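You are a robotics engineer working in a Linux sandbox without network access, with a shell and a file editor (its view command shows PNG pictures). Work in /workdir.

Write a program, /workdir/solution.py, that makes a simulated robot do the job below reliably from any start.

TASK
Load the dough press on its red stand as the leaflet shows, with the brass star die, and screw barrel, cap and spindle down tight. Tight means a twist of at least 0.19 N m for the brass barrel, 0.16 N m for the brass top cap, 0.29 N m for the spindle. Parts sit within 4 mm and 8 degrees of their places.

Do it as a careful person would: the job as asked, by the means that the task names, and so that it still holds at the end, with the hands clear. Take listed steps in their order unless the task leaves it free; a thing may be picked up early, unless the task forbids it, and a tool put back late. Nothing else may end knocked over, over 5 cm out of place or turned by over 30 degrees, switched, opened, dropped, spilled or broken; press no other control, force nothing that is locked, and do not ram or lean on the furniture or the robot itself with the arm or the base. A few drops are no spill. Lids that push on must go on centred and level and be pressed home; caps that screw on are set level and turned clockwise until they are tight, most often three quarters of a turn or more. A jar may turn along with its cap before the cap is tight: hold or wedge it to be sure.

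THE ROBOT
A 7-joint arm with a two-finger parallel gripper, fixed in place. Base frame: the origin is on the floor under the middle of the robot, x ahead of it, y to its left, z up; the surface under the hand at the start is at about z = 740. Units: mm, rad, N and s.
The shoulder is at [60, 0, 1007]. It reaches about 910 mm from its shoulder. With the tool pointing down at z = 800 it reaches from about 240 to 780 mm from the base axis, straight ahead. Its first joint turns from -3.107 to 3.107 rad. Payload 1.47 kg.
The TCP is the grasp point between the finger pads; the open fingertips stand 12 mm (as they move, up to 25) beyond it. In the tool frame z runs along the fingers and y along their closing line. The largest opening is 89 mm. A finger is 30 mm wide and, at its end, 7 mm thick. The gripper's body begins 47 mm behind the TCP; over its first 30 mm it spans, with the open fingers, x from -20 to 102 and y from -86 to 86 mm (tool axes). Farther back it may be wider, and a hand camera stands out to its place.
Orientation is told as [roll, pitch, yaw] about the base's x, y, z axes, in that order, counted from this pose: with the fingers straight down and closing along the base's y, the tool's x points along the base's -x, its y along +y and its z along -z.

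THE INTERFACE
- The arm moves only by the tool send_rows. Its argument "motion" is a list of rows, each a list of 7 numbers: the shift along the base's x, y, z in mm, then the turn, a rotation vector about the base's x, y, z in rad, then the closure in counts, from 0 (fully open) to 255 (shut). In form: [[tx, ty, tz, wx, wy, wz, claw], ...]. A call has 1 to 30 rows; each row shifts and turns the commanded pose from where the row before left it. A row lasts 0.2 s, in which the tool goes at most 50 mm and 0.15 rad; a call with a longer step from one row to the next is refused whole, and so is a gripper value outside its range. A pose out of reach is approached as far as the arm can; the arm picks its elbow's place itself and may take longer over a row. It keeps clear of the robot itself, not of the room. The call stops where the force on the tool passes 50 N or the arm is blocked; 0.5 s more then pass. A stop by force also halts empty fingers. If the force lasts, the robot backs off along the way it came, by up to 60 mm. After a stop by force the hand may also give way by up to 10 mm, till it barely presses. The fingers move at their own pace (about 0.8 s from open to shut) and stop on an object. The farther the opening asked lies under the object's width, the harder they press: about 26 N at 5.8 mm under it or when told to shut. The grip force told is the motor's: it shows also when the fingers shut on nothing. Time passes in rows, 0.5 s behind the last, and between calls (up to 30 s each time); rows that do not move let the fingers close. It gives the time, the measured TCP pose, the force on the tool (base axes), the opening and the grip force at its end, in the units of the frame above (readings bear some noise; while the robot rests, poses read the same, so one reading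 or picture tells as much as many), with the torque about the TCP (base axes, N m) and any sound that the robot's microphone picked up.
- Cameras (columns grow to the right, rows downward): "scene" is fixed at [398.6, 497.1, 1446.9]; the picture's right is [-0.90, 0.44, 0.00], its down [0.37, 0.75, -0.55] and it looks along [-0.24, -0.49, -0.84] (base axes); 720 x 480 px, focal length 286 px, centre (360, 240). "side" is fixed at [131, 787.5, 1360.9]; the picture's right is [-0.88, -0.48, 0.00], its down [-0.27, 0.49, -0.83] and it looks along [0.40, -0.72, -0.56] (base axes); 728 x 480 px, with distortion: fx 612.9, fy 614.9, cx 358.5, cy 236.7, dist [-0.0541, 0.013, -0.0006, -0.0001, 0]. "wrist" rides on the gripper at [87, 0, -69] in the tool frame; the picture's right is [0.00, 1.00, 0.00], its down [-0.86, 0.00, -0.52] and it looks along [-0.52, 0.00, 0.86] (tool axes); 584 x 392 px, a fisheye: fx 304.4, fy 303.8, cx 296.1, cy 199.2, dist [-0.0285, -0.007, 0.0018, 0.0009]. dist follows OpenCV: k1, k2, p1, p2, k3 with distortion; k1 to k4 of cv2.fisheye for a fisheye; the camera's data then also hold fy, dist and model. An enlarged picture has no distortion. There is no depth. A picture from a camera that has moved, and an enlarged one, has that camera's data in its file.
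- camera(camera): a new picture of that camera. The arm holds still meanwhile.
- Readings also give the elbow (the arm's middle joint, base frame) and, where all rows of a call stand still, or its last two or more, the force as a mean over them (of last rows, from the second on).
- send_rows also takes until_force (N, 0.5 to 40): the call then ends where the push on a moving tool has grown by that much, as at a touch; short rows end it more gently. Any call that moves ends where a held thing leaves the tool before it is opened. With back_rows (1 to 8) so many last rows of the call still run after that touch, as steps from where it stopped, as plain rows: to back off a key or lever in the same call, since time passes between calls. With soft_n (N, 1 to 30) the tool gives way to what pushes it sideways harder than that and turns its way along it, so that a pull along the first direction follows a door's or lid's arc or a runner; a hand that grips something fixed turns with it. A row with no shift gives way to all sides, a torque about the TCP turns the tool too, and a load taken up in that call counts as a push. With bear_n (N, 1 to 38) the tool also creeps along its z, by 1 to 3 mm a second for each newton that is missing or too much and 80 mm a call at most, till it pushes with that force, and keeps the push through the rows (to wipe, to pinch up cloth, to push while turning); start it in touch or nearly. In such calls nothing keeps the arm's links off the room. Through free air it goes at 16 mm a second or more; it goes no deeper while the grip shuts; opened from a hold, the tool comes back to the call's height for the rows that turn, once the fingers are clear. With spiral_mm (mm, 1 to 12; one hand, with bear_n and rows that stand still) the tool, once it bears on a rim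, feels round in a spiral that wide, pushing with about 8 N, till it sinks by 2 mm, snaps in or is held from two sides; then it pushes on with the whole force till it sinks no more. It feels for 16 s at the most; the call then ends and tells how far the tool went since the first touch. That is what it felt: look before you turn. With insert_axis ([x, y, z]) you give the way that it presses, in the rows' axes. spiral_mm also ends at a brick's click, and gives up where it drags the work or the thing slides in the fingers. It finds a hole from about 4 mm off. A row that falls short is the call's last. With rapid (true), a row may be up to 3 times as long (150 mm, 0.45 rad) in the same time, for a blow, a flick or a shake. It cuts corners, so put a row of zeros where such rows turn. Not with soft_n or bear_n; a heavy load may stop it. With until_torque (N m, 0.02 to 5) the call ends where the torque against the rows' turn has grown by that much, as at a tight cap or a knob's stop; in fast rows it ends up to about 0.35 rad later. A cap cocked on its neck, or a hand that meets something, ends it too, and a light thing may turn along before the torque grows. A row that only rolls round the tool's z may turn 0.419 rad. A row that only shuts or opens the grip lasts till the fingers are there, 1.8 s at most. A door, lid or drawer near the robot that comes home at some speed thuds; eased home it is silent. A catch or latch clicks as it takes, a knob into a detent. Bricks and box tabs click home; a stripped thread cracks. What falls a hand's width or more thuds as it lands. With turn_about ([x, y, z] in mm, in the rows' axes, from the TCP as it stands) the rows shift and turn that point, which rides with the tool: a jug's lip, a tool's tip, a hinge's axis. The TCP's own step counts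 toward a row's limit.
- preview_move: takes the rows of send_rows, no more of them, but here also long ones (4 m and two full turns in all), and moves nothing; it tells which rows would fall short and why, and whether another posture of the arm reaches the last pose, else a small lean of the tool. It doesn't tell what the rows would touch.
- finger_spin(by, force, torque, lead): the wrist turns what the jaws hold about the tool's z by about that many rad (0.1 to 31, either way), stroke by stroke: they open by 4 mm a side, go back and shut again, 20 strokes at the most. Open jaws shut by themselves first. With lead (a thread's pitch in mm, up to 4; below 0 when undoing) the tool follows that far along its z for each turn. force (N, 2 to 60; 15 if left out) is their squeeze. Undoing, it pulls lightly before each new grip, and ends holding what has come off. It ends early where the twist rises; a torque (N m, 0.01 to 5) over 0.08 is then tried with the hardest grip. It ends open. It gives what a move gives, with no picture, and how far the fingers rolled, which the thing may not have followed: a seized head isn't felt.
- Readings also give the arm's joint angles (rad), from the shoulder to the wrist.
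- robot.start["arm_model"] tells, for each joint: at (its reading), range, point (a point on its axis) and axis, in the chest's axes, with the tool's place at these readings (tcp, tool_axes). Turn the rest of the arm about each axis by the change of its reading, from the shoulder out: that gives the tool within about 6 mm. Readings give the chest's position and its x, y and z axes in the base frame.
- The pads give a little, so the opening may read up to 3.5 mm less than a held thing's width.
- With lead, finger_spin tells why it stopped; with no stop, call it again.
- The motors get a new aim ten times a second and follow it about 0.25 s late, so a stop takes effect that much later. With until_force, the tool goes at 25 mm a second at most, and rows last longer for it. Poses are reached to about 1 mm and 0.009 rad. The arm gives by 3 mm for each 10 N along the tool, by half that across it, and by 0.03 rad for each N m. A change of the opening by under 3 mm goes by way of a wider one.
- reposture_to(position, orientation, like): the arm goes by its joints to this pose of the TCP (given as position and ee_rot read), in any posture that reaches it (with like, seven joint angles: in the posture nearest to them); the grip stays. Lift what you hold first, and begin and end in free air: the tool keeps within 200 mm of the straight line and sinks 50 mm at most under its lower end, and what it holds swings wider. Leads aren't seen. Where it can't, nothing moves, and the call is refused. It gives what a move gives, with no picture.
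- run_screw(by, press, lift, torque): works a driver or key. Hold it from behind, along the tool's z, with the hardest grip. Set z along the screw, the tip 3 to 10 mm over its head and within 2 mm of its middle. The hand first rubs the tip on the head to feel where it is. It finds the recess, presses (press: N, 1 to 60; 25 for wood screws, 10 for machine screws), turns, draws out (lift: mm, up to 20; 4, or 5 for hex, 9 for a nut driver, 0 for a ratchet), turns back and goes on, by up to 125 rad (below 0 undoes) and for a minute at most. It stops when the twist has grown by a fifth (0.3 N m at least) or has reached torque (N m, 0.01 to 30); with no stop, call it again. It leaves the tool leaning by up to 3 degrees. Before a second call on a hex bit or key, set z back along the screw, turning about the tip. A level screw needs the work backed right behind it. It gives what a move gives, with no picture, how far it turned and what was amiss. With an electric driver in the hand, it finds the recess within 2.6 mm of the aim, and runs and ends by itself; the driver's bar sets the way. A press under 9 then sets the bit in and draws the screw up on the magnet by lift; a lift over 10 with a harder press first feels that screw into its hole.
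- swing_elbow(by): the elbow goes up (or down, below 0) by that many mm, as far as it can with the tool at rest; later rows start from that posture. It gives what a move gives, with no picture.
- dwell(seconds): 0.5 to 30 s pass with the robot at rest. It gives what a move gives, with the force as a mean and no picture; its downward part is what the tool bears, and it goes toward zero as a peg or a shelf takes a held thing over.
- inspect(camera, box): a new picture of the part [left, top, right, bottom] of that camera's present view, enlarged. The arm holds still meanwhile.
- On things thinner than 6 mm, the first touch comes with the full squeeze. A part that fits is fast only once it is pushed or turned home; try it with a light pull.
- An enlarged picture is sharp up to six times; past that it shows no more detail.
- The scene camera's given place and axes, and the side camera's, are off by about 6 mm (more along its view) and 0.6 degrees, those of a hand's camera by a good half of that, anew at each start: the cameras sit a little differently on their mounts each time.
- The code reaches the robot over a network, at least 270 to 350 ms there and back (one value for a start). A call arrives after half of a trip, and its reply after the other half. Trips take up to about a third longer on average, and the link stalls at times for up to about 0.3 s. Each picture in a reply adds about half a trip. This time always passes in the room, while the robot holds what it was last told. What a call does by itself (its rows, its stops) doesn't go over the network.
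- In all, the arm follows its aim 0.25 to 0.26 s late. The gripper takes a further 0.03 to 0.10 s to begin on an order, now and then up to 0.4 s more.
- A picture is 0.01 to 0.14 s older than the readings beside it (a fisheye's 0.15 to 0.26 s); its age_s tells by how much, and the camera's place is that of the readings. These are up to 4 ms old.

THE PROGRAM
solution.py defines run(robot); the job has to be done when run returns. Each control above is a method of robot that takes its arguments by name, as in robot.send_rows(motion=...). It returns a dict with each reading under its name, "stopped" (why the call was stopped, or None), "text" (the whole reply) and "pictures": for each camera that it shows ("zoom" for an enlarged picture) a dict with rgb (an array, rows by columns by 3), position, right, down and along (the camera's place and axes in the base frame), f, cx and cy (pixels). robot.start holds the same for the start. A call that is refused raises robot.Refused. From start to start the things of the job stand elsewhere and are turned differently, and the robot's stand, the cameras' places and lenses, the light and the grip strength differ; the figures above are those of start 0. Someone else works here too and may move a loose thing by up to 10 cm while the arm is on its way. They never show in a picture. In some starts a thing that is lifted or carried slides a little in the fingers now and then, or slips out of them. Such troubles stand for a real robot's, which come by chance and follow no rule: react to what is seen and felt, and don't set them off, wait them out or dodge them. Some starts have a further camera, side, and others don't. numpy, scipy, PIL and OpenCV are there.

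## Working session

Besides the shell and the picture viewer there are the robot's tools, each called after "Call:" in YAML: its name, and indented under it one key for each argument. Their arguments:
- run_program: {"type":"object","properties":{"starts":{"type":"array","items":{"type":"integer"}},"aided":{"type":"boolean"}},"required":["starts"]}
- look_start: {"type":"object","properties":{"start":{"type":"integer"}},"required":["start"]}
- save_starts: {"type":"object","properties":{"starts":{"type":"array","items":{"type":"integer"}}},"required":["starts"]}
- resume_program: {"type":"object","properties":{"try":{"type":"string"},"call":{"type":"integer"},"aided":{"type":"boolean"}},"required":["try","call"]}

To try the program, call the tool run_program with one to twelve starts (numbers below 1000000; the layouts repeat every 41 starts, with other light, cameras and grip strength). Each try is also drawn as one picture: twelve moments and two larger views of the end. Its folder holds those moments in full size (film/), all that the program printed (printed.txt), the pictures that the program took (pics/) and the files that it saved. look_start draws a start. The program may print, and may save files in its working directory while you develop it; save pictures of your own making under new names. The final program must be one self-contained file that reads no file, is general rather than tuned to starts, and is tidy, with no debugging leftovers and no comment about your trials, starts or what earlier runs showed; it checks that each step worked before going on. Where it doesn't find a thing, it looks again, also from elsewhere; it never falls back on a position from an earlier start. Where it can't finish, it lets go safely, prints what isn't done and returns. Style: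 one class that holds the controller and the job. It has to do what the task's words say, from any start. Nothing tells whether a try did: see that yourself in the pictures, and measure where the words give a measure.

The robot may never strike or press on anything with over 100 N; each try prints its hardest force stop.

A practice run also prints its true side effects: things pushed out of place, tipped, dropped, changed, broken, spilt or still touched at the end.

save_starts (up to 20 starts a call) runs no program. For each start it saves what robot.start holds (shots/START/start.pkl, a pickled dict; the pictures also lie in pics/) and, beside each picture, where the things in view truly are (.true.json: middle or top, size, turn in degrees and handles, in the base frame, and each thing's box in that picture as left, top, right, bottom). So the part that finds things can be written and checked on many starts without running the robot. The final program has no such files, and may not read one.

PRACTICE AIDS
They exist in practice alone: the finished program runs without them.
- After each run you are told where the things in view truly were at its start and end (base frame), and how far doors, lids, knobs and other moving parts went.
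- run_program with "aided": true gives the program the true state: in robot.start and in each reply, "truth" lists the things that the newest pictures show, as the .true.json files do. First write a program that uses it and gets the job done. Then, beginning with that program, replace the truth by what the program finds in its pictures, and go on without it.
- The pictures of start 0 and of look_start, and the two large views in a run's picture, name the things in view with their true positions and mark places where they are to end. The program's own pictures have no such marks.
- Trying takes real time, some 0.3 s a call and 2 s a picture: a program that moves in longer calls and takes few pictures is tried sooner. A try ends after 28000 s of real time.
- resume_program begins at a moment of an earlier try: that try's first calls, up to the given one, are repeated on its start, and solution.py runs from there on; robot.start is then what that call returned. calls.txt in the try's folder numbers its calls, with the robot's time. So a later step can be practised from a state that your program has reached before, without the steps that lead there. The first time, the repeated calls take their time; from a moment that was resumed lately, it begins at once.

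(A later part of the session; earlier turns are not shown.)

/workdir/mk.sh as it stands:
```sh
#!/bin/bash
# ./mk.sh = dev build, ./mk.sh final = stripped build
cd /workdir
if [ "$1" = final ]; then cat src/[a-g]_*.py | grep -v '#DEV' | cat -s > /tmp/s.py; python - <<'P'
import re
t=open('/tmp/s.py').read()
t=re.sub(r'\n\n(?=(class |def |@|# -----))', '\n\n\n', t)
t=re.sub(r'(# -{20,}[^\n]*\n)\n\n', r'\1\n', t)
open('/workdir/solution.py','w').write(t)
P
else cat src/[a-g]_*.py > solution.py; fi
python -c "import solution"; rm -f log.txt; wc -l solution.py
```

```bash
cd /workdir; sed -n 235,378p src/g_job.py; cat lg.sh
```

```text
        self.loose[shape] = pose
        if shape is SPINDLE and shape.in_post(pose):
            self.post = pose

    def survey(self, wide=False):
        """Looks for all parts that are still to be loaded, and where the table is bare. Tells whether it saw any."""
        if wide:
            tiles = [(x, y) for k, x in enumerate((-230, 0, 230)) for y in (380, 140, -100, -340)[::(-1) ** k]]
        else:
            tiles = [(x, y) for k, x in enumerate((-130, 130)) for y in (210, -40, -290)[::(-1) ** k]]
        shapes = [shape for shape in (DOUGH, BARREL, CAP, DIE, PISTON, SPINDLE) if shape not in self.loaded]
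        views = self.search(shapes, [self.stand.at([x, y, 0]) for x, y in tiles], 0.7 * wide)
        grid = ground_grid(self.stand.p, Terrain.HALF * Terrain.CELL, Terrain.CELL)
        self.rough, self.bare = table_maps(views, grid, self.wood)
        keep('table', rough=self.rough.astype(np.float16), bare=self.bare, stand=(self.stand.p, self.stand.R), mount=self.mount.copy(), wood=self.wood, loose={s.name: (p.p, p.R) for s, p in self.loose.items()})  #DEV
        return bool(self.loose)

    def examine(self, shape, twist=0.0):
        """Measures the part from near, where it was last seen. Gives those pictures, or None if it isn't there."""
        self.map_terrain(shape)
        last = self.loose[shape]
        place = last.at(shape.mark)
        views = self.close_views(last.at(shape.middle), shape.reach + 22, twist=twist)
        if len(views) < 2:
            return None
        hidden, lowest = self.hidden(), last.at(shape.skin)[:, 2].min()
        fit = identify(shape, place, views, TABLE if lowest < TABLE + 30 else lowest - 9, hidden, [last])
        share = colour_share(shape, fit.pose, views, self.wood, hidden)
        if lowest > TABLE + 30 or (fit.support < 0.5 < share):
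            others = [(NECK, self.stand), *self.loaded.items()]
            fit = identify_anyhow(shape, place, views, hidden, others, self.wood, fit)
            share = colour_share(shape, fit.pose, views, self.wood, hidden)
        if fit.pose.tilt < SLIGHT_TILT:
            level = fit.pose.turned(swing(fit.pose.axis, UP), fit.pose.at(shape.middle))
            fit = fit_outline(shape, level, views, (1.2, 0.8, 0.5), level=True, hidden=hidden)
        log('examine', shape.name, self.err(shape, last), self.err(shape, fit.pose), f'sup {fit.support:.2f} col {share:.2f}')  #DEV
        if fit.support < 0.5 or share < 0.5:
            return None
        self.note(shape, fit.pose)
        self.map_terrain(shape)
        return views

    def locate(self, shape):
        """Measures the part, looking farther and farther afield if it isn't where it was."""
        for where, twist in (("there", 0.0), ("nearby", -0.5), ("table", 0.0), ("press", 0.3), ("afar", 0.5)):
            if where == "nearby" and shape in self.loose:
                self.search([shape], [self.loose[shape].p])
            elif where == "press":
                self.loose[shape] = shape.resting(self.stand.p, self.around.height(self.stand.p, 26) - 12, np.eye(3))
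            elif where in ("table", "afar"):
                self.survey(wide=where == "afar")
            if shape in self.loose and (views := self.examine(shape, twist)):
                return views
        raise Failure(f"the {shape.name} wasn't found")

    # ------------------------------------------------------------ picking and placing

    def seat_for(self, step, hold):
        """A tool pose that sets the part on the press. The spindle must then be turned far before it is let go."""
        places = []
        if step.shape is SPINDLE and self.post and hold.pitch > 0.45:
            return None
        for yaw in YAWS:
            place = Pose(self.stand.along(step.seat), turn(UP * yaw))
            room = free_turn(place @ hold.held.inverse(), place.p, 4.5) if step.shape is SPINDLE else 4.5
            if room > 1.7:
                places.append((-room, place))
        return plan_release(hold, places, self.around, step.fall, self.roll if self.holding else 0.0)

    def bare_spot(self, shape):
        """A patch of bare table within easy reach, for setting a part down."""
        grid = ground_grid(self.stand.p, Terrain.HALF * Terrain.CELL, Terrain.CELL)
        room = ndimage.distance_transform_edt(self.bare & (self.around.height(grid) < TABLE + 2)) * Terrain.CELL
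        cost = (np.abs(np.linalg.norm((grid - SHOULDER)[..., :2], axis=2) - 480)
                + 0.3 * np.linalg.norm((grid - self.stand.p)[..., :2], axis=2)
                + 8 * np.maximum(shape.reach + 40 - room, 0) + 2 * np.maximum(130 - room, 0))
        return grid[np.unravel_index(cost.argmin(), cost.shape)]

    def rest_for(self, hold, spot, tilt):
        """A tool pose that sets the part down at this tilt. If it lies, its top should point half towards the robot."""
        if hold.shape is SPINDLE and not tilt:
            poses = [Pose(self.post.p, turn(UP * yaw)) for yaw in YAWS if self.post]
        else:
            poses = [hold.shape.resting(spot, TABLE, turn(UP * yaw) @ turn([0, pitch, 0]))
                     for yaw, pitch in product(YAWS, {tilt, -tilt})]
        places = []
        for pose in poses:
            if lean_of(tool := pose @ hold.held.inverse()) < LEAN_LIMIT:
                places.append((6 * abs(pose.axis @ heading(azimuth(spot)) + 0.6) + self.clutter(tool, hold.width), pose))
        return plan_release(hold, places, self.around, 0.0, 0.0)

    def clutter(self, tool, opening):
        """How likely the pictures make it that the fingertips meet a low edge, or the hand a low thing."""
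        local = hand_skin(opening)
        points = tool.at(local)
        cells = self.terrain.cells(points)
        tips, low = points[:, 2] < TABLE + 14, (points[:, 2] < TABLE + 45) & (local[:, 2] < -30)
        return 3 * self.rough[cells][tips].sum() / max(tips.sum(), 1) + 0.03 * (low & ~self.bare[cells]).sum()

    def grasp_risk(self, tool, opening):
        """What speaks against this grasp: the clutter, and failed tries like it. Two of these rule it out."""
        failed = sum(abs(other.R[:, 1] @ tool.R[:, 1]) ** 8 for other in self.tried
                     if norm(other.p - tool.p) < 20 and angle_between(other.axis, tool.axis) < 0.3)
        return self.clutter(tool, opening) + (3 * failed if failed < 1.3 else np.inf)

    def choose_grasp(self, step):
        """The best grasp that lets the part go straight onto the press or, failing that, be set down better."""
        shape, pose = step.shape, self.loose[step.shape]
        if shape is PISTON and self.on_axis(pose.along(6), 8) and 0.7 < pose.tilt < 2.4:
            # Jammed on edge in the barrel's mouth, it swivels square as the pads close on its faces.
            pose = pose.turned(swing(pose.axis, pose.axis * [1, 1, 0]), pose.along(6))
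        around = self.around.adding(ground_under(shape, pose))
        spot = self.bare_spot(shape)
        for tilt in (None, *shape.stable):
            leads_on = cache(lambda hold: self.seat_for(step, hold) if tilt is None else self.rest_for(hold, spot, tilt))
            if grasp := plan_grasp(step, pose, tilt or 0.0, around, self.grasp_risk, leads_on):
                hold, tool, opening = grasp  #DEV
                log('grasp', f'hold {hold.cost:.2f} lean {lean_of(tool):.2f} open {opening} via {tilt} crowd {crowding(around, tool.at(hand_skin(opening)))} risk {self.grasp_risk(tool, opening):.2f}', np.array(posture(tool)))  #DEV
                return grasp
        self.tried.clear()
        raise Mishap(f"the fingers can't get at the {shape.name}")

    def pick(self, step, views):
        shape = step.shape
        hold, tool, opening = self.choose_grasp(step)
        seen = self.loose[shape]
        self.tried.append(tool)
        self.grip(opening)
        self.travel(tool.shifted(-tool.axis * hold.standoff))
        view, hidden = self.zoom(seen.at(shape.middle), shape.reach + 10), self.hidden()
        check = fit_outline(shape, seen, [view], (2.5, 1.5, 0.8), level=True, hidden=hidden)
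        fit = fit_outline(shape, seen, views + [view], (1.5, 0.8, 0.5), level=True, hidden=hidden)
        log('pregrasp', self.err(shape, check.pose), f'{check.support:.2f}', self.err(shape, fit.pose), f'{fit.support:.2f}')  #DEV
        if check.support < 0.4 or norm((check.pose.p - seen.p)[:2]) > 3.5:
            raise Mishap(f"the {shape.name} isn't where it was")
        tool = tool.shifted(fit.pose.p - seen.p)
        self.settle(tool.shifted(-tool.axis * hold.standoff))
        if self.feel(tool.axis * hold.standoff, 4, 4) and (tool.p - self.tool.p) @ tool.axis > 1.2 + lean_of(tool):
            log('met', tool.p - self.tool.p, self.state['wrist_force'])  #DEV
            raise Mishap(f"the fingers met something beside the {shape.name}")
        self.grip(0)
        self.hold = replace(hold, held=hold.held.shifted(self.tool.local(tool.p) * [1, 0, 1]))
        log('gripped', self.state['opening'], self.tool.p - tool.p, self.state['wrist_force'], np.array(self.state['joint angles']))  #DEV
        if not self.holding:
#!/bin/bash
# condensed log of a run: ./lg.sh NNN [start]
for d in /workdir/runs/$1_start${2:-*}; do echo "=== $d"; python - $d/log.txt <<'P'
import sys,re
t=open(sys.argv[1]).read()
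t=re.sub(r' steady \[[^]]*\]',lambda m:' S%.2f'%(sum(eval(m.group(0)[8:]))/5),t)
t=t.replace('; the commanded pose is now the measured one','').replace('brass ','').replace('star ','').replace('white ','').replace('top ','').replace(' roll ',' ')
seen={}
inj=False
for l in t.splitlines():
    if l.startswith('  ') and ':' in l:
        v=re.findall(r'(-?\d\.\d\d):(-?\d\.\d\d)|S(\d\.\d\d)',l); print('  wind',v[0][0],' '.join(b[2:] or 'S'+c for a,b,c in v)); l=re.sub(r'^[^a-zT]*(S\d\.\d\d[^a-zT]*)*','',l)
    if l.startswith(('TRUTH','PROBE')): continue
    if l.startswith('TRUTH'): 
        print('  yaws',{k:v[2] for k,v in eval(l[6:]).items()}); continue
    if l.startswith('INJECT'): inj=True
    if l.startswith('STOP') and 'left the tool' in l and inj: continue
    if l.startswith('MISHAP') and 'slipped' in l and inj: inj=False; continue
    if l.startswith('examine'):
        s=float(re.search(r'sup (\S+)',l).group(1)); e=re.findall(r'\[([^]]*)\]',l)[-1].split()
        try:
            if s>0.7 and max(abs(float(x)) for x in e[:3])<1.6 and float(e[3].split('/')[1])<20: continue
        except: pass
        l=re.sub(r'\[[^]]*\] ','',l,count=1)
    if l.startswith('pregrasp'):
        e=re.findall(r'\[([^]]*)\]',l)[-1].split()
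        try:
            if max(abs(float(x)) for x in e[:3])<1.6 and float(l.split()[-1])>.7: continue
        except: pass
    if l.startswith('gripped') or l.startswith('elbow') or l.startswith('neck') and float(l.split(']')[1].split()[0])>.93: continue
    if l.startswith('grasp'):
        w=l.split()
        if float(w[2])<1.4 and float(w[4])<.5 and w[8]=='None': continue
    if l.startswith('held'):
        e=re.findall(r'\[([^]]*)\]',l); 
        try:
            if max(abs(float(x)) for x in e[-1].split()[:3])<1.6 and max(abs(float(x)) for x in e[0].split())<2 and float(l.split()[2])>.6: continue
        except: pass
    if l.startswith('set on') and abs(float(l.split()[3]))<1.9: continue
    if l.startswith('on press') and re.search(r'col 0\.[0-4]',l) and re.search(r'sup 0\.[0-6]',l): continue
    if l.startswith('examine') and re.search(r'col 0\.[0-3]',l): continue
    if l.startswith('on press') and float(re.search(r'sup (\S+)',l).group(1))>.8 and float(re.search(r'tilt (\S+)',l).group(1))<3: continue
    if l.startswith('spin') and 'torque asked' in l:
        if 17.5<float(l.split()[1])<20.5: continue
    if l.startswith('thread 4.5 rise 0.'): continue
    if l.startswith('spiral'): l=l.split('stopped')[0]
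    if l.startswith('LOADED') and 'spindle' not in l: continue
    key=re.sub(r'[-\d. \[\]]+','',l); seen[key]=seen.get(key,0)+1
    if seen[key]>3 and not l.startswith(('held','grasp','set')): continue
    print(re.sub(r' +',' ',l)[:170])
P
done
```

```bash
cd /workdir; ./mk.sh; cat src/a_geom.py src/b_shapes.py src/f_plan.py
```

```text
1713 solution.py
"""Loads the dough press: die, barrel, dough, piston, cap and spindle, in the leaflet's order.

Parts are found by colour in the hand camera's pictures and then measured by fitting their
outlines to the edges in close views. Units are mm, rad, N and N m, in the base frame.
"""
from dataclasses import dataclass, replace
from functools import cache
from heapq import heappop, heappush
from itertools import count, product

import cv2
import numpy as np
from scipy import ndimage
from scipy.optimize import least_squares
from scipy.spatial.transform import Rotation

UP = np.array([0.0, 0.0, 1.0])
TOOL_DOWN = np.diag([-1.0, 1.0, -1.0])
TABLE = 740.0


# ---------------------------------------------------------------- geometry

def norm(v):
    return float(np.linalg.norm(v))


def unit(v):
    v = np.asarray(v, float)
    return v / np.maximum(np.linalg.norm(v, axis=-1, keepdims=True), 1e-9)


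def wrap(angle):
    return (angle + np.pi) % (2 * np.pi) - np.pi


def turn(vector):
    return Rotation.from_rotvec(vector).as_matrix()


def turn_vector(matrix):
    return Rotation.from_matrix(matrix).as_rotvec()


def heading(angle):
    return np.array([np.cos(angle), np.sin(angle), 0.0])


def angle_between(a, b):
    return float(np.arctan2(norm(np.cross(a, b)), np.dot(a, b)))


def swing(a, b):
    """The shortest turn that takes direction a to direction b, as a rotation vector."""
    axis = np.cross(a, b)
    if norm(axis) < 1e-9:
        axis = np.cross(a, [0.6, 0.8, 0.0])
    return unit(axis) * angle_between(a, b)


def ground_grid(centre, half, cell):
    steps = np.arange(-half, half + 1e-6, cell)
    return np.dstack([*np.meshgrid(centre[0] + steps, centre[1] + steps, indexing="ij"), np.zeros((len(steps),) * 2)])


def tool_axes(yaw, back=UP):
    """The tool's axes at this yaw, with its back leaning towards the given direction."""
    return turn(swing(UP, unit(back))) @ turn(UP * yaw) @ TOOL_DOWN


def yaw_and_lean(axes):
    lean = swing(UP, -axes[:, 2])
    level = turn(-lean) @ axes @ TOOL_DOWN
    return float(np.arctan2(level[1, 0], level[0, 0])), lean


@dataclass
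class Pose:
    """A place and a set of axes. A part's place is the middle of its foot, its z its own axis."""
    p: np.ndarray
    R: np.ndarray

    @property
    def axis(self):
        return self.R[:, 2]

    @property
    def tilt(self):
        return angle_between(self.axis, UP)

    def at(self, local):
        return self.p + np.asarray(local, float) @ self.R.T

    def along(self, height):
        return self.p + self.axis * height

    def local(self, points):
        return (np.asarray(points, float) - self.p) @ self.R

    def shifted(self, shift):
        return Pose(self.p + shift, self.R)

    def turned(self, vector, about):
        rotation = turn(vector)
        return Pose(about + rotation @ (self.p - about), rotation @ self.R)

    def inverse(self):
        return Pose(-self.p @ self.R, self.R.T)

    def __matmul__(self, other):
        return Pose(self.at(other.p), self.R @ other.R)


def upright(place):
    return Pose(np.array(place, float), np.eye(3))


# ---------------------------------------------------------------- the parts' shapes

class Turned:
    """A body of revolution: its section, the circles that show as edges and its plain walls.

    A circle that is listed several times counts that much more in a fit.
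    """
    CELL = 0.25

    def __init__(self, section, rings, walls, place=None):
        self.rings, self.walls = rings, walls
        self.place = place or upright([0, 0, 0])
        self.section = np.array(section, float)
        self.low = self.section[:, 1].min() - 1
        size = (self.section.max(0) - [0, self.low]) / self.CELL + 8
        solid = np.zeros((int(size[1]), int(size[0])), np.uint8)
        cv2.fillPoly(solid, [np.round((self.section - [0, self.low]) / self.CELL).astype(np.int32)], 1)
        self.solid = cv2.erode(solid, np.ones((5, 5), np.uint8)) > 0

    def holds(self, points):
        q = self.place.local(points)
        row = np.clip((q[..., 2] - self.low) / self.CELL, 0, self.solid.shape[0] - 1).astype(int)
        col = np.clip(np.hypot(q[..., 0], q[..., 1]) / self.CELL, 0, self.solid.shape[1] - 1).astype(int)
        return self.solid[row, col]

    def edges(self, eye, spacing):
        """Points on the rings and on the walls' outlines as seen from eye, and their tangents."""
        eye = self.place.local(eye)
        points, tangents = [], []
        for radius, height in self.rings:
            a = np.linspace(0, 2 * np.pi, max(int(2 * np.pi * radius / spacing), 8), endpoint=False)
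            points.append(np.c_[radius * np.cos(a), radius * np.sin(a), np.full(len(a), height)])
            tangents.append(np.c_[-np.sin(a), np.cos(a), np.zeros(len(a))])
        away = np.hypot(eye[0], eye[1])
        for radius, low, high in self.walls:
            if away > 2 * radius:
                seen = (high - low) * away / norm(eye)
                heights = np.linspace(low, high, int(seen / spacing) + 3)[1:-1]
                for side in (-1, 1):
                    foot = radius * heading(np.arctan2(eye[1], eye[0]) + side * np.arccos(radius / away))
                    points.append(foot + np.outer(heights, UP))
                    tangents.append(np.tile(UP, (len(heights), 1)))
        return self.place.at(np.vstack(points)), np.vstack(tangents) @ self.place.R.T

    def skin(self, spacing):
        """Points all over the surface."""
        points = []
        for a, b in zip(self.section, np.roll(self.section, -1, 0)):
            for radius, height in np.linspace(a, b, int(norm(b - a) / spacing) + 1, endpoint=False):
                if radius > 0:
                    angles = np.linspace(0, 2 * np.pi, int(2 * np.pi * radius / spacing) + 4, endpoint=False)
                    points += [radius * heading(angle) + UP * height for angle in angles]
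        return self.place.at(points)


class Shape:
    """A part, made of bodies of revolution. The last one has the colour, and its middle is the mark.

    stable are the tilts at which the part stays when it is set down, askew those on an edge.
    """
    SIGHT = np.r_[np.arange(1.0, 12.0), np.arange(12.0, 100.0, 2.5)]

    def __init__(self, name, *bodies, colour="gold", stable=(), askew=()):
        self.name, self.bodies, self.colour, self.stable, self.askew = name, bodies, colour, stable, askew
        self.skin = np.vstack([body.skin(4.0) for body in bodies])
        self.height = self.skin[:, 2].max()
        self.radius = np.hypot(self.skin[:, 0], self.skin[:, 1]).max()
        self.middle = UP * self.height / 2
        self.reach = np.linalg.norm(self.skin - self.middle, axis=1).max()
        self.coloured = bodies[-1].skin(4.0)
        self.mark = (self.coloured.min(0) + self.coloured.max(0)) / 2

    def resting(self, place, floor, axes):
        """The pose with these axes that has its mark over place and its lowest point on floor."""
        foot = place - axes @ self.mark
        return Pose(np.r_[foot[:2], floor - (self.skin @ axes[2]).min()], axes)

    def resting_poses(self, place, floor, tilts):
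        """The ways it may lie at this place with these tilts."""
        poses = []
        for tilt in tilts:
            ways = int(np.ceil(2 * np.pi * np.sin(tilt) * self.reach / 7 + 1e-6)) if len(self.bodies) == 1 else 32
            for angle in np.arange(ways) * 2 * np.pi / ways:
                poses.append(self.resting(place, floor, turn(UP * angle) @ turn([0, tilt, 0])))
        return poses

    def outline(self, pose, eye, spacing):
        """The edge points that the part itself doesn't hide from eye, in its own frame."""
        eye = pose.local(eye)
        points, tangents = map(np.vstack, zip(*(body.edges(eye, spacing) for body in self.bodies)))
        sight = points[:, None] + unit(eye - points)[:, None] * self.SIGHT[:, None]
        seen = ~np.any([body.holds(sight).any(1) for body in self.bodies], axis=0)
        return points[seen], tangents[seen]


class Spindle(Shape):
    @staticmethod
    def in_post(pose):
        return pose.tilt < 0.3 and pose.p[2] < TABLE + 25

    def outline(self, pose, eye, spacing):
        points, tangents = super().outline(pose, eye, spacing)
        seen = points[:, 2] > (42 if self.in_post(pose) else -1)
        return points[seen], tangents[seen]


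NECK = Shape("neck", Turned(
    [(19, -8), (25.2, -8), (25.2, 11.3), (24.55, 12), (19.9, 12), (19, 11.1)],
    rings=[(24.55, 12), (19.9, 12)], walls=[]))
DIE = Shape("brass star die", Turned(
    [(0, 0), (18, 0), (18, 4), (23.5, 4), (23.5, 11.4), (22.9, 12), (0, 12)],
    rings=[(23.2, 12), (23.6, 4.3), (18, 0)], walls=[(23.5, 4, 12)]),
    stable=(0, 1.57, np.pi), askew=(0.22, 0.45))
BARREL = Shape("brass barrel", Turned(
    [(25.7, 0), (29.3, 0), (29.3, 21), (25, 25), (25, 94), (22, 94), (22, 18), (25.7, 18)],
    rings=[(24.2, 94), (21.8, 94), (25.3, 82.3), (25.3, 25.2), (29.5, 0.5), (25.7, 0)],
    walls=[(25, 26, 92), (29.6, 0, 20)]),
    stable=(0, 1.63, np.pi), askew=(0.12, 0.25))
DOUGH = Shape("dough roll", Turned(
    [(0, 0), (15.5, 0), (19, 4), (19, 44), (15.5, 48), (0, 48)],
    rings=[(15.4, 48), (18.7, 43.8), (18.8, 4), (15.4, 0)], walls=[(18.9, 4, 44)]),
    colour="yellow", stable=(0, 1.57), askew=(0.25,))
PISTON = Shape("white piston", Turned(
    [(0, 0), (20.5, 0), (20.5, 12), (8, 12), (8, 26), (0, 26)],
    rings=[(20.1, 12), (20.1, 0.5), (7.7, 25.7)], walls=[(20.4, 0, 12), (8, 12, 26)]),
    colour="white", stable=(0, 1.57, 2.3), askew=(0.22, 0.45, np.pi))
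CAP = Shape("brass top cap", Turned(
    [(25.6, 0), (28.8, 0), (28.8, 17), (11, 17), (11, 25), (6.3, 25), (6.3, 12), (25.6, 12)],
    rings=[(28.2, 17), (28.9, 0.5), (11.1, 25.1), (7.3, 25.2), (11.8, 17), (25.7, 0)], walls=[(29.2, 0, 17)]),
    stable=(0, 1.57, np.pi), askew=(0.17, 0.34, 2.72))
POST = Turned([(0, 0), (18, 0), (18, 40), (0, 40)], rings=[], walls=[])
SPINDLE = Spindle("spindle", Turned(
    [(0, 0), (4.8, 0), (5.8, 1.5), (5.8, 74), (9, 74), (9, 92), (0, 92)],
    rings=[(8.5, 91.5), (9.1, 74.1)] + 4 * [(5.6, 1)], walls=[(5.85, 3, 73)]), Turned(
    [(0, -32), (7, -32), (8, -31), (8, 31), (7, 32), (0, 32)],
    rings=[(7.1, -31.5), (7.1, 31.5)], walls=[(7.9, -31, -9), (7.9, 9, 31)],
    place=Pose(UP * 83, turn([np.pi / 2, 0, 0]))),
    colour="dark", stable=(0, 1.53))


# ---------------------------------------------------------------- planning

@dataclass(frozen=True)
class Step:
    """One picture of the leaflet. Heights are those of the part's foot over the stand's plate.

    grips are (height of the pads' middle on the part, reach of the fingertips past it, width there);
    by_faces is such a grip on the part's flat faces, for when it lies.
    The part is set on at seat, or let go up to fall above that. It ends at home, screwed with at least torque.
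    """
    shape: Shape
    grips: tuple
    seat: float
    home: float
    fall: float = 0.0
    torque: float = 0.0
    by_faces: tuple = ()


STEPS = (
    Step(DIE, ((8.6, 3.4, 47), (7.3, 2, 47)), seat=8, home=8),
    Step(BARREL, ((72, 16, 50), (50, 11, 50)), seat=11.2, home=1.5, torque=0.19),
    Step(DOUGH, ((34, 8, 38), (24, 8, 38)), seat=19.5, home=19.5, fall=62, by_faces=(24, 8, 48)),
    Step(PISTON, ((20, 6.5, 16), (7, 4.5, 41)), seat=67.5, home=67.5, fall=19, by_faces=(6, -9.5, 12)),
    Step(CAP, ((9, 6, 57.6), (14.5, 3.5, 57.6)), seat=92.5, home=83.5, torque=0.16),
    Step(SPINDLE, ((83, 10, 64), (83, 5, 64), (50, 4, 11.6)), seat=105.7, home=93.5, torque=0.29))
LEAN_LIMIT = 1.1
YAWS = np.radians(np.arange(0, 360, 15))
PITCH = 3.0
FIRM_TWIST = 0.41


class Terrain:
    """The height of what stands on the table, as a map made from points on the things."""
    CELL, HALF = 2.0, 320

    def __init__(self, centre, heights=None):
        self.centre = centre[:2]
        self.grown = {0: np.full((2 * self.HALF + 1,) * 2, TABLE, np.float32) if heights is None else heights}

    def adding(self, *clouds):
        heights = self.grown[0].copy()
        for points in clouds:
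            np.maximum.at(heights, self.cells(points), points[:, 2])
        return Terrain(self.centre, cv2.morphologyEx(heights, cv2.MORPH_CLOSE, np.ones((3, 3), np.uint8)))

    def cells(self, points):
        index = np.clip((points[..., :2] - self.centre) / self.CELL + self.HALF + 0.5, 0, 2 * self.HALF).astype(int)
        return index[..., 0], index[..., 1]

    def height(self, points, margin=0):
        """The greatest height within margin of each point."""
        if margin not in self.grown:
            self.grown[margin] = grow(self.grown[0], int(margin / self.CELL))
        return self.grown[margin][self.cells(points)]

    def gap(self, points, margin=0):
        """How far the points could sink together."""
        return float((points[:, 2] - self.height(points, margin)).min())

    def hides(self, points, eye):
        sight = points[:, None] + unit(eye - points)[:, None] * np.arange(5.0, 150.0, 3.0)[:, None]
        return (sight[..., 2] < self.height(sight) - 2).any(1)


def slab(half_x, half_y, height):
    grid = ground_grid([0, 0], max(half_x, half_y), 2).reshape(-1, 3)
    return grid[(np.abs(grid[:, 0]) <= half_x) & (np.abs(grid[:, 1]) <= half_y)] + UP * height


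STAND_SKIN = np.vstack([slab(*PLATE, 0), slab(54, 60, -54), NECK.skin])


def leaflet_slope(foot):
    """The space that is left to the leaflets, which lean back behind the work, in the stand's frame."""
    x, y = np.mgrid[0:300:3.0, -700:700:3.0].reshape(2, -1)
    return np.c_[foot + x, y, np.minimum(1.43 * x, 265) + TABLE - PLATE_TOP]


def ground_under(shape, pose):
    """What the part rests on: a level patch or, if it stands askew, the slope up to the edge that tips it."""
    points = ground_grid(pose.at(shape.middle), shape.reach + 25, 2).reshape(-1, 3)
    points[:, 2] = lowest = pose.at(shape.skin)[:, 2].min()
    if pose.tilt < 0.7:
        points[:, 2] += np.clip((pose.p - points) @ pose.axis / pose.axis[2], 0, 14)
    return points[points[:, 2] >= lowest] - UP


@dataclass(eq=False)
class Hold:
    """A way to hold a part: its pose in the tool's frame, where it is pinched, its width there and a cost."""
    shape: Shape
    held: Pose
    height: float
    width: float
    cost: float = 0.0

    @property
    def pitch(self):
        return angle_between(self.held.axis, -UP)

    @property
    def standoff(self):
        """How far the tool must draw back for its fingertips to be well clear of the part."""
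        return fingertip(self.width) - self.held.at(self.shape.skin)[:, 2].min() + 14


@cache
def holds_of(step):
    """All ways to hold the part: down its axis, pitched about the pads' closing line, and by its faces."""
    shape, holds = step.shape, []

    def add(axes, offset, height, depth, width, cost):
        held = Pose(UP * height - axes @ [offset, 0, fingertip(width) - depth], axes).inverse()
        if not in_boxes(hand_boxes(width + 1), held.at(shape.skin)).any():
            holds.append(Hold(shape, held, height, width, cost + 0.003 * offset ** 2))

    for rank, grip in enumerate(step.grips):
        add(TOOL_DOWN, 0, *grip, 0.6 * rank)
        for pitch, side, offset in product(np.radians([10, 20, *range(30, 181, 15)]), (1, -1), (0, 8, -8, 13, -13)):
            add(turn([0, side * pitch, 0]) @ TOOL_DOWN, offset, *grip, 0.6 * rank)
    if step.by_faces:
        for side in (1, -1):
            add(turn([0, np.pi / 2, 0]) @ tool_axes(side * np.pi / 2), 0, *step.by_faces, 1.3)
    return holds


def lean_of(tool):
    return float(np.arccos(np.clip(-tool.axis[2], -1, 1)))


def crowding(terrain, points):
    """How near the points come to the things beside them: 0 for plenty of room, infinite for a touch."""
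    for margin, cost in ((2, np.inf), (4, 2.5), (8, 1.0), (16, 0.3)):
        if terrain.gap(points, margin) < 0.4:
            return cost
    return 0.0


def arm_gap(terrain, tool):
    return terrain.gap(arm_underside(tool), 56)


def plan_grasp(step, pose, tilt, terrain, risk, leads_on):
    """The best grasp (hold, tool, opening) that the arm reaches, that touches nothing else and leads on, or None.

    tilt is that at which the part is to be let go.
    The queue holds each grasp first at the least that it can cost, and once checked at its full cost.
    """
    queue, order = [], count()
    for yaw in np.linspace(0, 2 * np.pi, 36 if len(step.shape.bodies) == 1 else 2, endpoint=False):
        part = pose @ Pose(np.zeros(3), turn(UP * yaw))
        for hold in holds_of(step):
            tool = part @ hold.held.inverse()
            if lean_of(tool) < LEAN_LIMIT:
                heappush(queue, (hold.cost + lean_of(tool) + 3 * abs(hold.pitch - tilt), next(order), hold, tool, None))
    while queue:
        cost, _, hold, tool, opening = heappop(queue)
        back = tool.shifted(-tool.axis * hold.standoff)
        if opening:
            return hold, tool, opening
        if leads_on(hold) and reachable(tool) and reachable(back) and arm_gap(terrain, tool) > 0:
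            for opening, narrow in ((max(hold.width + 14, 36), 0.0), (hold.width + 7, 0.5)):
                swept = np.vstack([tool.at(hand_skin(opening)), tool.at(hand_skin(hold.width)), back.at(hand_skin(opening))])
                more = narrow + crowding(terrain, swept) + 0.1 * abs(posture(tool)[2]) + risk(tool, opening)
                if np.isfinite(more):
                    heappush(queue, (cost + more, next(order), hold, tool, opening))
    return None


def free_turn(tool, about, most):
    """How far the arm can turn the tool clockwise round the upright line through about."""
    for angle in np.arange(0.0, most, 0.3):
        if not reachable(tool.turned(-UP * (angle + 0.3), about)):
            return angle
    return most


def plan_release(hold, places, terrain, fall, roll):
    """The best tool pose for letting the part go in one of these poses or up to fall above it, or None."""
    options = []
    for rank, place in places:
        tool = place @ hold.held.inverse()
        if lean_of(tool) > LEAN_LIMIT:
            continue
        hand = np.vstack([tool.at(hand_skin(hold.width)), tool.at(hand_skin(hold.width + 8))])
        rise = max(0.0, (1.5 if fall else 0.2) - terrain.gap(hand))
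        tool = tool.shifted(UP * rise)
        if rise <= fall + 2.5 and reachable(tool) and reachable(tool.shifted(UP * 50)) and arm_gap(terrain, tool) > 0:
            crowded = terrain.gap(hand[hand[:, 2] > hand[:, 2].min() + 35] + UP * rise, 16) < 0
            options.append((rank + crowded + 0.3 * abs(posture(tool)[2] - roll), tool))
    return min(options, key=lambda option: option[0], default=(0, None))[1]
```

Call:
run_program:
  starts: [7,24,26,27,29,30,2,10]
  aided: true

```text
start 7: the program ran to its end; ended at 975 s after 376 calls; force stops 0; side effects: none; picture: runs/032_start7/film.png
truly, at the start (base frame, mm): brass star die middle [588.0, 280.0, 752.0], turned -92.0 degrees; dough roll middle [650.0, -12.0, 764.0], turned -40.0 degrees; white piston middle [381.0, 151.0, 753.0], turned -134.0 degrees; brass barrel middle [653.0, 469.0, 793.0], turned 83.0 degrees; brass top cap middle [397.0, -20.0, 752.0], turned 63.0 degrees; spindle middle [595.0, 144.0, 796.0], turned -92.0 degrees
truly, at the end (base frame, mm): brass star die middle [521.0, 320.0, 816.0], turned -88.0 degrees; dough roll middle [518.0, 320.0, 846.0], turned -15.0 degrees; white piston middle [520.0, 320.0, 883.0], turned -132.0 degrees; brass barrel middle [520.0, 320.0, 851.0], turned 52.0 degrees; brass top cap middle [520.0, 320.0, 899.0], turned 94.0 degrees; spindle middle [520.0, 320.0, 942.0], turned 26.0 degrees; die board middle [544.0, 485.0, 745.0], turned -90.0 degrees; spindle board middle [550.0, 146.0, 765.0], turned -92.0 degrees; steel ribbon die middle [494.0, 527.0, 755.0], turned -90.0 degrees; press leaflet middle [805.0, 134.0, 873.0], turned -95.0 degrees
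The press is loaded and screwed tight.

start 24: the program ran to its end; ended at 1012 s after 370 calls; force stops 0; side effects: none; picture: runs/032_start24/film.png
truly, at the start (base frame, mm): brass star die middle [346.0, 338.0, 746.0], turned 96.0 degrees; dough roll middle [795.0, 292.0, 764.0], turned -139.0 degrees; white piston middle [512.0, 446.0, 763.0], turned -93.0 degrees; brass barrel middle [677.0, 391.0, 787.0], turned -156.0 degrees; brass top cap middle [547.0, 29.0, 752.0], turned 121.0 degrees; spindle middle [731.0, 237.0, 796.0], turned -42.0 degrees; orange laddu middle [318.0, 516.0, 763.0], turned -131.0 degrees; orange laddu middle [267.0, 568.0, 763.0], turned -178.0 degrees; steel ribbon die middle [440.0, 487.0, 755.0], turned -54.0 degrees; cup of fried rings middle [370.0, 568.0, 760.0], turned 10.0 degrees; orange laddu middle [215.0, 619.0, 763.0], turned 135.0 degrees; cup of fried rings middle [318.0, 619.0, 760.0], turned -37.0 degrees; square steel tray middle [318.0, 619.0, 746.0], turned -45.0 degrees; orange laddu middle [267.0, 671.0, 763.0], turned -84.0 degrees; die board middle [505.0, 483.0, 745.0], turned -54.0 degrees; cup of fried coils middle [421.0, 619.0, 760.0], turned 151.0 degrees
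truly, at the end (base frame, mm): brass star die middle [566.0, 311.0, 816.0], turned 79.0 degrees; dough roll middle [565.0, 312.0, 846.0], turned -122.0 degrees; white piston middle [566.0, 311.0, 883.0], turned -129.0 degrees; brass barrel middle [566.0, 311.0, 851.0], turned -157.0 degrees; brass top cap middle [566.0, 311.0, 899.0], turned 137.0 degrees; spindle middle [566.0, 311.0, 942.0], turned -8.0 degrees; spindle board middle [701.0, 204.0, 765.0], turned -42.0 degrees; die board middle [505.0, 483.0, 745.0], turned -54.0 degrees; press leaflet middle [780.0, 514.0, 873.0], turned -42.0 degrees; steel ribbon die middle [440.0, 487.0, 755.0], turned -54.0 degrees
Trying again: the white piston isn't where it was.
Trying again: the brass top cap slipped out.
The press is loaded and screwed tight.

start 26: the program ran to its end; ended at 1121 s after 440 calls; force stops 0; side effects: none; picture: runs/032_start26/film.png
truly, at the start (base frame, mm): brass star die middle [329.0, 435.0, 756.0], turned 0.0 degrees; dough roll middle [807.0, 357.0, 764.0], turned 17.0 degrees; white piston middle [664.0, 41.0, 753.0], turned -114.0 degrees; brass barrel middle [603.0, 512.0, 787.0], turned -72.0 degrees; brass top cap middle [443.0, 350.0, 752.0], turned 15.0 degrees; spindle middle [668.0, 378.0, 796.0], turned -45.0 degrees; steel ribbon die middle [276.0, 535.0, 755.0], turned -52.0 degrees; die board middle [342.0, 532.0, 745.0], turned -52.0 degrees; orange laddu middle [247.0, 658.0, 763.0], turned -131.0 degrees; cup of fried rings middle [299.0, 709.0, 760.0], turned 10.0 degrees; spindle board middle [636.0, 346.0, 765.0], turned -45.0 degrees; orange laddu middle [196.0, 709.0, 763.0], turned -178.0 degrees
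truly, at the end (base frame, mm): brass star die middle [496.0, 453.0, 816.0], turned -12.0 degrees; dough roll middle [494.0, 454.0, 846.0], turned 35.0 degrees; white piston middle [495.0, 452.0, 883.0], turned -60.0 degrees; brass barrel middle [495.0, 453.0, 851.0], turned -107.0 degrees; brass top cap middle [495.0, 453.0, 899.0], turned 19.0 degrees; spindle middle [495.0, 453.0, 942.0], turned 26.0 degrees; spindle board middle [636.0, 346.0, 765.0], turned -45.0 degrees; die board middle [342.0, 532.0, 745.0], turned -52.0 degrees; steel ribbon die middle [276.0, 535.0, 755.0], turned -52.0 degrees; press leaflet middle [762.0, 661.0, 873.0], turned -39.0 degrees
Trying again: the brass barrel slipped out.
The press is loaded and screwed tight.

start 27: the program ran to its end; ended at 943 s after 343 calls; force stops 0; side effects: none; picture: runs/032_start27/film.png
truly, at the start (base frame, mm): brass star die middle [645.0, 314.0, 753.0], turned 13.0 degrees; dough roll middle [454.0, -269.0, 764.0], turned -89.0 degrees; white piston middle [435.0, 31.0, 753.0], turned 34.0 degrees; brass barrel middle [745.0, 218.0, 787.0], turned -55.0 degrees; brass top cap middle [650.0, -302.0, 752.0], turned -16.0 degrees; spindle middle [716.0, -104.0, 796.0], turned -90.0 degrees; steel ribbon die middle [539.0, 288.0, 755.0], turned -97.0 degrees; orange laddu middle [540.0, 390.0, 763.0], turned -176.0 degrees; die board middle [584.0, 240.0, 745.0], turned -97.0 degrees; cup of fried rings middle [613.0, 390.0, 760.0], turned -35.0 degrees; orange laddu middle [540.0, 463.0, 763.0], turned 137.0 degrees
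truly, at the end (base frame, mm): brass star die middle [570.0, 70.0, 816.0], turned -28.0 degrees; dough roll middle [572.0, 70.0, 846.0], turned -40.0 degrees; white piston middle [569.0, 70.0, 883.0], turned 34.0 degrees; brass barrel middle [570.0, 70.0, 851.0], turned -76.0 degrees; brass top cap middle [570.0, 70.0, 899.0], turned 40.0 degrees; spindle middle [570.0, 70.0, 942.0], turned -38.0 degrees; die board middle [584.0, 240.0, 745.0], turned -97.0 degrees; spindle board middle [671.0, -104.0, 765.0], turned -90.0 degrees; steel ribbon die middle [540.0, 288.0, 755.0], turned -97.0 degrees; press leaflet middle [921.0, -23.0, 873.0], turned -93.0 degrees
The press is loaded and screwed tight.

start 29: the program ran to its end; ended at 1022 s after 405 calls; force stops 0; side effects: none; picture: runs/032_start29/film.png
truly, at the start (base frame, mm): brass star die middle [447.0, 348.0, 746.0], turned 109.0 degrees; dough roll middle [477.0, -98.0, 764.0], turned -171.0 degrees; white piston middle [724.0, 340.0, 753.0], turned 55.0 degrees; brass barrel middle [595.0, 463.0, 797.0], turned -92.0 degrees; brass top cap middle [737.0, 19.0, 752.0], turned 103.0 degrees; spindle middle [607.0, 132.0, 796.0], turned -102.0 degrees; steel saucer middle [565.0, -25.0, 746.0], turned 90.0 degrees; spindle board middle [563.0, 141.0, 765.0], turned -102.0 degrees; rice flour tin lid middle [350.0, -440.0, 1064.0], turned 90.0 degrees; rice flour tin middle [350.0, -440.0, 1008.0], turned 90.0 degrees
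truly, at the end (base frame, mm): brass star die middle [571.0, 320.0, 816.0], turned 91.0 degrees; dough roll middle [571.0, 322.0, 846.0], turned -134.0 degrees; white piston middle [570.0, 320.0, 883.0], turned 51.0 degrees; brass barrel middle [570.0, 320.0, 851.0], turned -138.0 degrees; brass top cap middle [570.0, 320.0, 899.0], turned 123.0 degrees; spindle middle [570.0, 320.0, 942.0], turned 24.0 degrees; spindle board middle [563.0, 141.0, 765.0], turned -102.0 degrees; die board middle [659.0, 507.0, 745.0], turned -95.0 degrees; steel ribbon die middle [612.0, 553.0, 755.0], turned -95.0 degrees; press leaflet middle [913.0, 244.0, 873.0], turned -96.0 degrees
Trying again: the brass top cap isn't where it was.
The press is loaded and screwed tight.

start 30: the program ran to its end; ended at 982 s after 379 calls; force stops 0; side effects: none; picture: runs/032_start30/film.png
truly, at the start (base frame, mm): brass star die middle [382.0, 407.0, 746.0], turned 88.0 degrees; dough roll middle [582.0, 131.0, 764.0], turned 107.0 degrees; white piston middle [513.0, 286.0, 753.0], turned -123.0 degrees; brass barrel middle [380.0, 663.0, 793.0], turned 103.0 degrees; brass top cap middle [266.0, 392.0, 752.0], turned 120.0 degrees; spindle middle [604.0, 475.0, 796.0], turned -40.0 degrees; steel ribbon die middle [222.0, 588.0, 755.0], turned -27.0 degrees
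truly, at the end (base frame, mm): brass star die middle [424.0, 524.0, 816.0], turned 101.0 degrees; dough roll middle [425.0, 524.0, 846.0], turned 146.0 degrees; white piston middle [424.0, 523.0, 883.0], turned -111.0 degrees; brass barrel middle [424.0, 523.0, 851.0], turned 71.0 degrees; brass top cap middle [424.0, 523.0, 899.0], turned 46.0 degrees; spindle middle [424.0, 523.0, 942.0], turned 28.0 degrees; spindle board middle [576.0, 440.0, 765.0], turned -40.0 degrees; die board middle [282.0, 613.0, 745.0], turned -27.0 degrees; steel ribbon die middle [222.0, 588.0, 755.0], turned -27.0 degrees; press leaflet middle [777.0, 582.0, 873.0], turned -35.0 degrees
The press is loaded and screwed tight.

start 2: the program ran to its end; ended at 1212 s after 484 calls; force stops 0; side effects: none; picture: runs/032_start2/film.png
truly, at the start (base frame, mm): brass star die middle [656.0, 13.0, 746.0], turned 22.0 degrees; dough roll middle [360.0, -264.0, 764.0], turned 154.0 degrees; white piston middle [745.0, -210.0, 753.0], turned -55.0 degrees; brass barrel middle [867.0, -129.0, 792.0], turned -161.0 degrees; brass top cap middle [546.0, -91.0, 752.0], turned -113.0 degrees; spindle middle [581.0, -372.0, 796.0], turned -128.0 degrees
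truly, at the end (base frame, mm): brass star die middle [630.0, -177.0, 816.0], turned -1.0 degrees; dough roll middle [629.0, -178.0, 846.0], turned 179.0 degrees; white piston middle [628.0, -177.0, 883.0], turned -76.0 degrees; brass barrel middle [629.0, -177.0, 851.0], turned 134.0 degrees; brass top cap middle [629.0, -177.0, 899.0], turned -135.0 degrees; spindle middle [629.0, -177.0, 942.0], turned -35.0 degrees; press leaflet middle [775.0, -421.0, 873.0], turned -133.0 degrees; die board middle [763.0, -78.0, 745.0], turned -135.0 degrees; spindle board middle [546.0, -344.0, 765.0], turned -128.0 degrees; steel ribbon die middle [758.0, -13.0, 755.0], turned -135.0 degrees
Trying again: the brass star die slipped out.
Trying again: the brass top cap slipped out.
Trying again: the spindle slipped out.
The press is loaded and screwed tight.

start 10: the program ran to its end; ended at 934 s after 332 calls; force stops 0; side effects: none; picture: runs/032_start10/film.png
truly, at the start (base frame, mm): brass star die middle [595.0, 305.0, 751.0], turned 137.0 degrees; dough roll middle [615.0, -98.0, 764.0], turned -85.0 degrees; white piston middle [522.0, 50.0, 763.0], turned 53.0 degrees; brass barrel middle [700.0, 417.0, 787.0], turned -103.0 degrees; brass top cap middle [655.0, 206.0, 752.0], turned -133.0 degrees; spindle middle [582.0, 52.0, 796.0], turned -90.0 degrees; steel ribbon die middle [489.0, 429.0, 755.0], turned -86.0 degrees; die board middle [542.0, 391.0, 745.0], turned -86.0 degrees; spindle board middle [537.0, 52.0, 765.0], turned -90.0 degrees
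truly, at the end (base frame, mm): brass star die middle [520.0, 220.0, 816.0], turned 136.0 degrees; dough roll middle [522.0, 219.0, 846.0], turned -53.0 degrees; white piston middle [521.0, 220.0, 883.0], turned 72.0 degrees; brass barrel middle [520.0, 220.0, 851.0], turned -121.0 degrees; brass top cap middle [520.0, 220.0, 899.0], turned -134.0 degrees; spindle middle [520.0, 220.0, 942.0], turned -6.0 degrees; spindle board middle [537.0, 52.0, 765.0], turned -90.0 degrees; die board middle [542.0, 391.0, 745.0], turned -86.0 degrees; steel ribbon die middle [489.0, 429.0, 755.0], turned -86.0 degrees; press leaflet middle [850.0, 121.0, 873.0], turned -96.0 degrees
The press is loaded and screwed tight.
```

```bash
cd /workdir; ./lg.sh 032; cat runs/032_start2/printed.txt | tail -8; grep -A0 -h "TRUTH" runs/032_start10/log.txt | tail -2
```

```text
=== /workdir/runs/032_start10
examine die [0.1 -0.2 0.3 t20/20] sup 1.00 col 0.98
  wind 1.43 33 29 26 18 08 07 20 57 S0.54

  wind 1.42 25 60 S0.59

  wind 1.33 11 15 12 14 11 13 14 14 18 15 13 15 16 17 20 19 21 16 18 24 21 25 23 21 23 25 24 25 85 S0.81

LOADED spindle 931.4 cpu 92 wall 932
=== /workdir/runs/032_start2
STOP stopped in row 5: the held thing left the tool 146.4 [656.3, 12.7, 783.6] [-0.5, 0.0, -0.4]
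lift sstopped in row 5: the held thing left the tool [ 0.27 0.34 14.18] [-0.5, 0.0, -0.4] 0.1
MISHAP the die slipped out 146.4
grasp hold 0.00 lean 0.59 open 64 via None crowd 0.0 risk 0.00 [618.23 0.45 0.1 ]
  wind 1.43 36 24 18 16 22 17 11 08 .01 17 40 38 49 S0.22 33 26 30 07 24 04 22 01 10 07 41 51 S0.23 45 S0.21 29 30 30 06 22 12 20 15 .03 05 21 47 S0.28 34 46 S0.36

STOP stopped in row 10: the held thing left the tool 620.3 [599.9, -140.2, 956.6] [-0.4, 0.7, -0.6]
MISHAP the cap slipped out 620.3
  wind 1.42 42 S0.37 43 S0.37 44 S0.38 39 39 32 28 24 12 12 04 26 58 S0.49

STOP stopped in row 12: the held thing left the tool 881.1 [581.2, -372.8, 893.5] [-0.4, -0.2, -0.1]
lift sstopped in row 12: the held thing left the tool [-0.14 -0.2 49.39] [-0.4, -0.2, -0.1] 0.1
MISHAP the spindle slipped out 881.1
thread 4.2 rise 0.0 [6.27, 0.53, -0.8] [ 0.72 0.63 104.4 ] 2.346
thread 4.2 rise 0.0 [6.1, 0.82, -4.05] [ 0.66 0.55 104.4 ] 2.346
  wind 0.99 15 17 12 14 21 21 18 21 20 21 22 22 25 28 22 25 27 31 30 29 31 33 36 34 34 37 35 42 S0.37 46 S0.38 43 S0.39

LOADED spindle 1208.7 cpu 151 wall 1241
=== /workdir/runs/032_start24
  wind 1.39 30 34 26 32 54 S0.49

pregrasp [6.4 -75.4 -1.2 t0/0] 0.01 [7.6 -72.5 0.1 t0/0] 0.85
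MISHAP the piston isn't where it was 432.4
STOP stopped in row 9: the held thing left the tool 551.4 [573.2, 149.6, 853.5] [0.1, 1.9, 1.1]
MISHAP the cap slipped out 551.4
  wind 1.43 16 14 29 56 S0.50

held tied 0.93 1.0 level 0.72 -> [ 0.03 -0.36 4.52] 1.0 [-0.0 -0.1 1.2 t1/1]
  wind 1.58 11 12 11 13 17 16 15 15 19 17 15 16 21 14 17 19 24 21 28 20 26 25 25 23 27 71 S0.68

LOADED spindle 1008.7 cpu 110 wall 992
=== /workdir/runs/032_start26
STOP stopped in row 8: the held thing left the tool 207.4 [535.5, 474.9, 925.1] [-0.2, 0.0, 2.5]
MISHAP the barrel slipped out 207.4
  wind 1.45 17 15 05 05 04 12 41 42 S0.28 44 S0.29 34 30 24 38 11 13 15 13 03 .02 26 50 S0.23 52 S0.30 44 S0.28 39 40 31 31 15 06 18 .06 01 .04 40 51 S0.19 57 S0.20 34 41 14

grasp hold 0.00 lean 0.52 open 52 via None crowd 0.0 risk 0.00 [633.05 0.56 -0.14]
  wind 1.42 37 49 S0.48

examine spindle [1.4 -0.4 0.3 t0/0] sup 0.70 col 0.73
set on short 7.0 [ -0.9 0.25 112.73] True [0.0, 0.1, 0.4] 64.2
spiral short 6.5 [ -0.62 0.58 112.23] None
held tied 0.89 0.2 level 0.84 -> [-0.6 -0.19 4.81] 0.2 [-0.5 0.3 1.7 t0/0]
held tied 0.92 0.2 level 0.91 -> [-0.22 0.38 0.43] 0.0 [-0.4 0.7 1.7 t0/0]
thread 4.2 rise 0.0 [-1.92, 3.61, -0.55] [ -0.39 -0.32 105.13] 2.409
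thread 4.2 rise 0.0 [-2.24, 3.01, -3.0] [ -0.29 -0.22 105.13] 2.407
thread 4.2 rise 0.0 [-2.15, 2.99, -6.07] [ -0.5 -0.42 105.14] 2.409
  wind 1.10 12 15 08 15 13 16 13 21 19 22 18 24 23 30 28 27 30 29 33 31 32 31 31 37 35 39 41 38 45 S0.36 50 S0.39

LOADED spindle 1118.0 cpu 107 wall 1176
=== /workdir/runs/032_start27
examine die [-0.9 0.0 0.1 t28/29] sup 0.97 col 0.98
  wind 1.42 26 25 24 21 15 09 05 10 31 40 43 S0.41

  wind 1.43 27 28 32 41 39 32 41 51 S0.51

on press spindle [-0.35 0.09 10.6 ] tilt 0.6 sup 0.79 col 0.72 [-0.9 0.1 0.4 t1/0]
  wind 1.56 13 19 10 12 11 11 12 14 16 19 14 16 18 19 16 15 17 21 22 19 22 22 20 23 25 25 24 25 67 S0.64

LOADED spindle 940.0 cpu 92 wall 945
=== /workdir/runs/032_start29
  wind 1.43 23 19 07 17 50 S0.31 43 S0.32 44 S0.35 39 38 36 23 24 28 20 01 03 10 06 55 S0.29 35 34 23 39 38 34 26 27 16 .08 02 05 59 S0.29 36 34 49 S0.17 31 41 26 08 26

pregrasp [49.3 -57.2 -1.4 t0/0] 0.01 [47.4 -57.7 0.5 t0/0] 0.98
MISHAP the cap isn't where it was 564.7
  wind 1.41 29 28 38 51 S0.43

  wind 0.91 15 12 14 16 20 18 21 25 21 22 22 25 22 25 26 26 27 31 29 32 33 32 36 40 36 40 41 41 43 S0.39

LOADED spindle 1018.9 cpu 102 wall 1083
=== /workdir/runs/032_start30
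pregrasp [0.2 0.4 1.9 t0/0] 0.98 [0.0 0.2 1.6 t0/0] 1.00
held tied 0.70 0.9 slid 0.72 0.8 -1.4 level 0.66 -> [-0.45 0.16 0.69] 0.1 [-0.1 -1.6 0.4 t0/0]
  wind 1.45 40 42 S0.24 34 43 S0.19 33 23 33 33 23 10 02 .02 09 61 S0.31 46 S0.28 47 S0.31 41 25 23 38 30 22 16 27 05 02 .01 56 S0.30 53 S0.54

examine dough [-0.8 -0.3 1.7 t0/0] sup 0.90 col 1.00
held tied 0.87 2.5 level 0.76 -> [-0.59 0.16 -1.41] 2.5 [-0.8 -0.6 2.5 t2/1]
pregrasp [-0.6 0.1 2.3 t0/0] 0.98 [-0.7 -0.3 1.7 t0/0] 0.97
held tied 0.93 0.5 level 0.96 -> [ 0.19 -0.18 -0.63] 0.0 [-0.4 0.2 2.4 t0/1]
spin 19.548 None 
spin 0.175 the twist at the wrist rose to the torque asked for 
  wind 1.34 26 48 S0.40

pregrasp [-0.1 -0.8 2.1 t0/0] 0.84 [-0.2 -1.0 1.6 t0/0] 0.76
thread 3.5999999999999996 rise 0.0 [0.07, 0.03, -1.33] [ 0.15 1.21 103.69] 2.005
thread 3.5999999999999996 rise 0.0 [-1.41, -0.43, -7.05] [ -0. 1.21 103.69] 2.005
  wind 1.30 13 12 15 21 17 21 20 25 21 21 25 23 24 24 24 25 32 30 32 32 32 32 36 41 39 40 44 S0.39

LOADED spindle 979.3 cpu 87 wall 1031
=== /workdir/runs/032_start7
examine die [-0.9 -0.2 0.4 t23/24] sup 0.99 col 0.97
held tied 0.77 0.4 slid 0.83 0.4 -2.1 level 0.71 -> [-1.74 0.24 4.2 ] 0.4 [-0.1 -0.6 1.8 t0/1]
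held tied 0.83 0.2 level 0.77 -> [-0.2 -0.29 0.28] 0.2 [-0.7 -0.1 1.8 t0/0]
  wind 1.45 08 25 52 S0.25 45 S0.28 46 S0.28 35 33 31 29 26 15 24 .01 .01 .07 30 43 S0.31 44 S0.39

set on short 3.5 [-2.62 -1.02 96.03] True [0.2, -0.4, -0.5] 57.9
spiral short 0.6 [ 0.67 -1.08 93.13] None
  wind 1.42 24 25 38 51 S0.43

held tied 0.90 0.1 level 0.89 -> [-0.09 0.09 4.37] 0.0 [-0.1 0.3 0.3 t0/1]
  wind 0.91 11 12 12 14 13 19 16 19 17 18 22 20 25 26 28 24 23 28 28 27 31 31 30 39 36 38 40 43 S0.35 40 46 S0.39

LOADED spindle 972.7 cpu 102 wall 1050
Trying again: the brass star die slipped out.
Trying again: the brass top cap slipped out.
Trying again: the spindle slipped out.
The press is loaded and screwed tight.
--
TRUTH {'brass star die': ([520.0, 220.0, 816.0], None, 136.0), 'dough roll': ([522.0, 219.0, 846.0], None, -53.0), 'white piston': ([521.0, 220.0, 883.0], None, 72.0), 'brass barrel': ([520.0, 220.0, 851.0], None, -121.0), 'brass top cap': ([520.0, 220.0, 899.0], None, -134.0), 'spindle': ([520.0, 220.0, 942.0], None, -6.0)}
```

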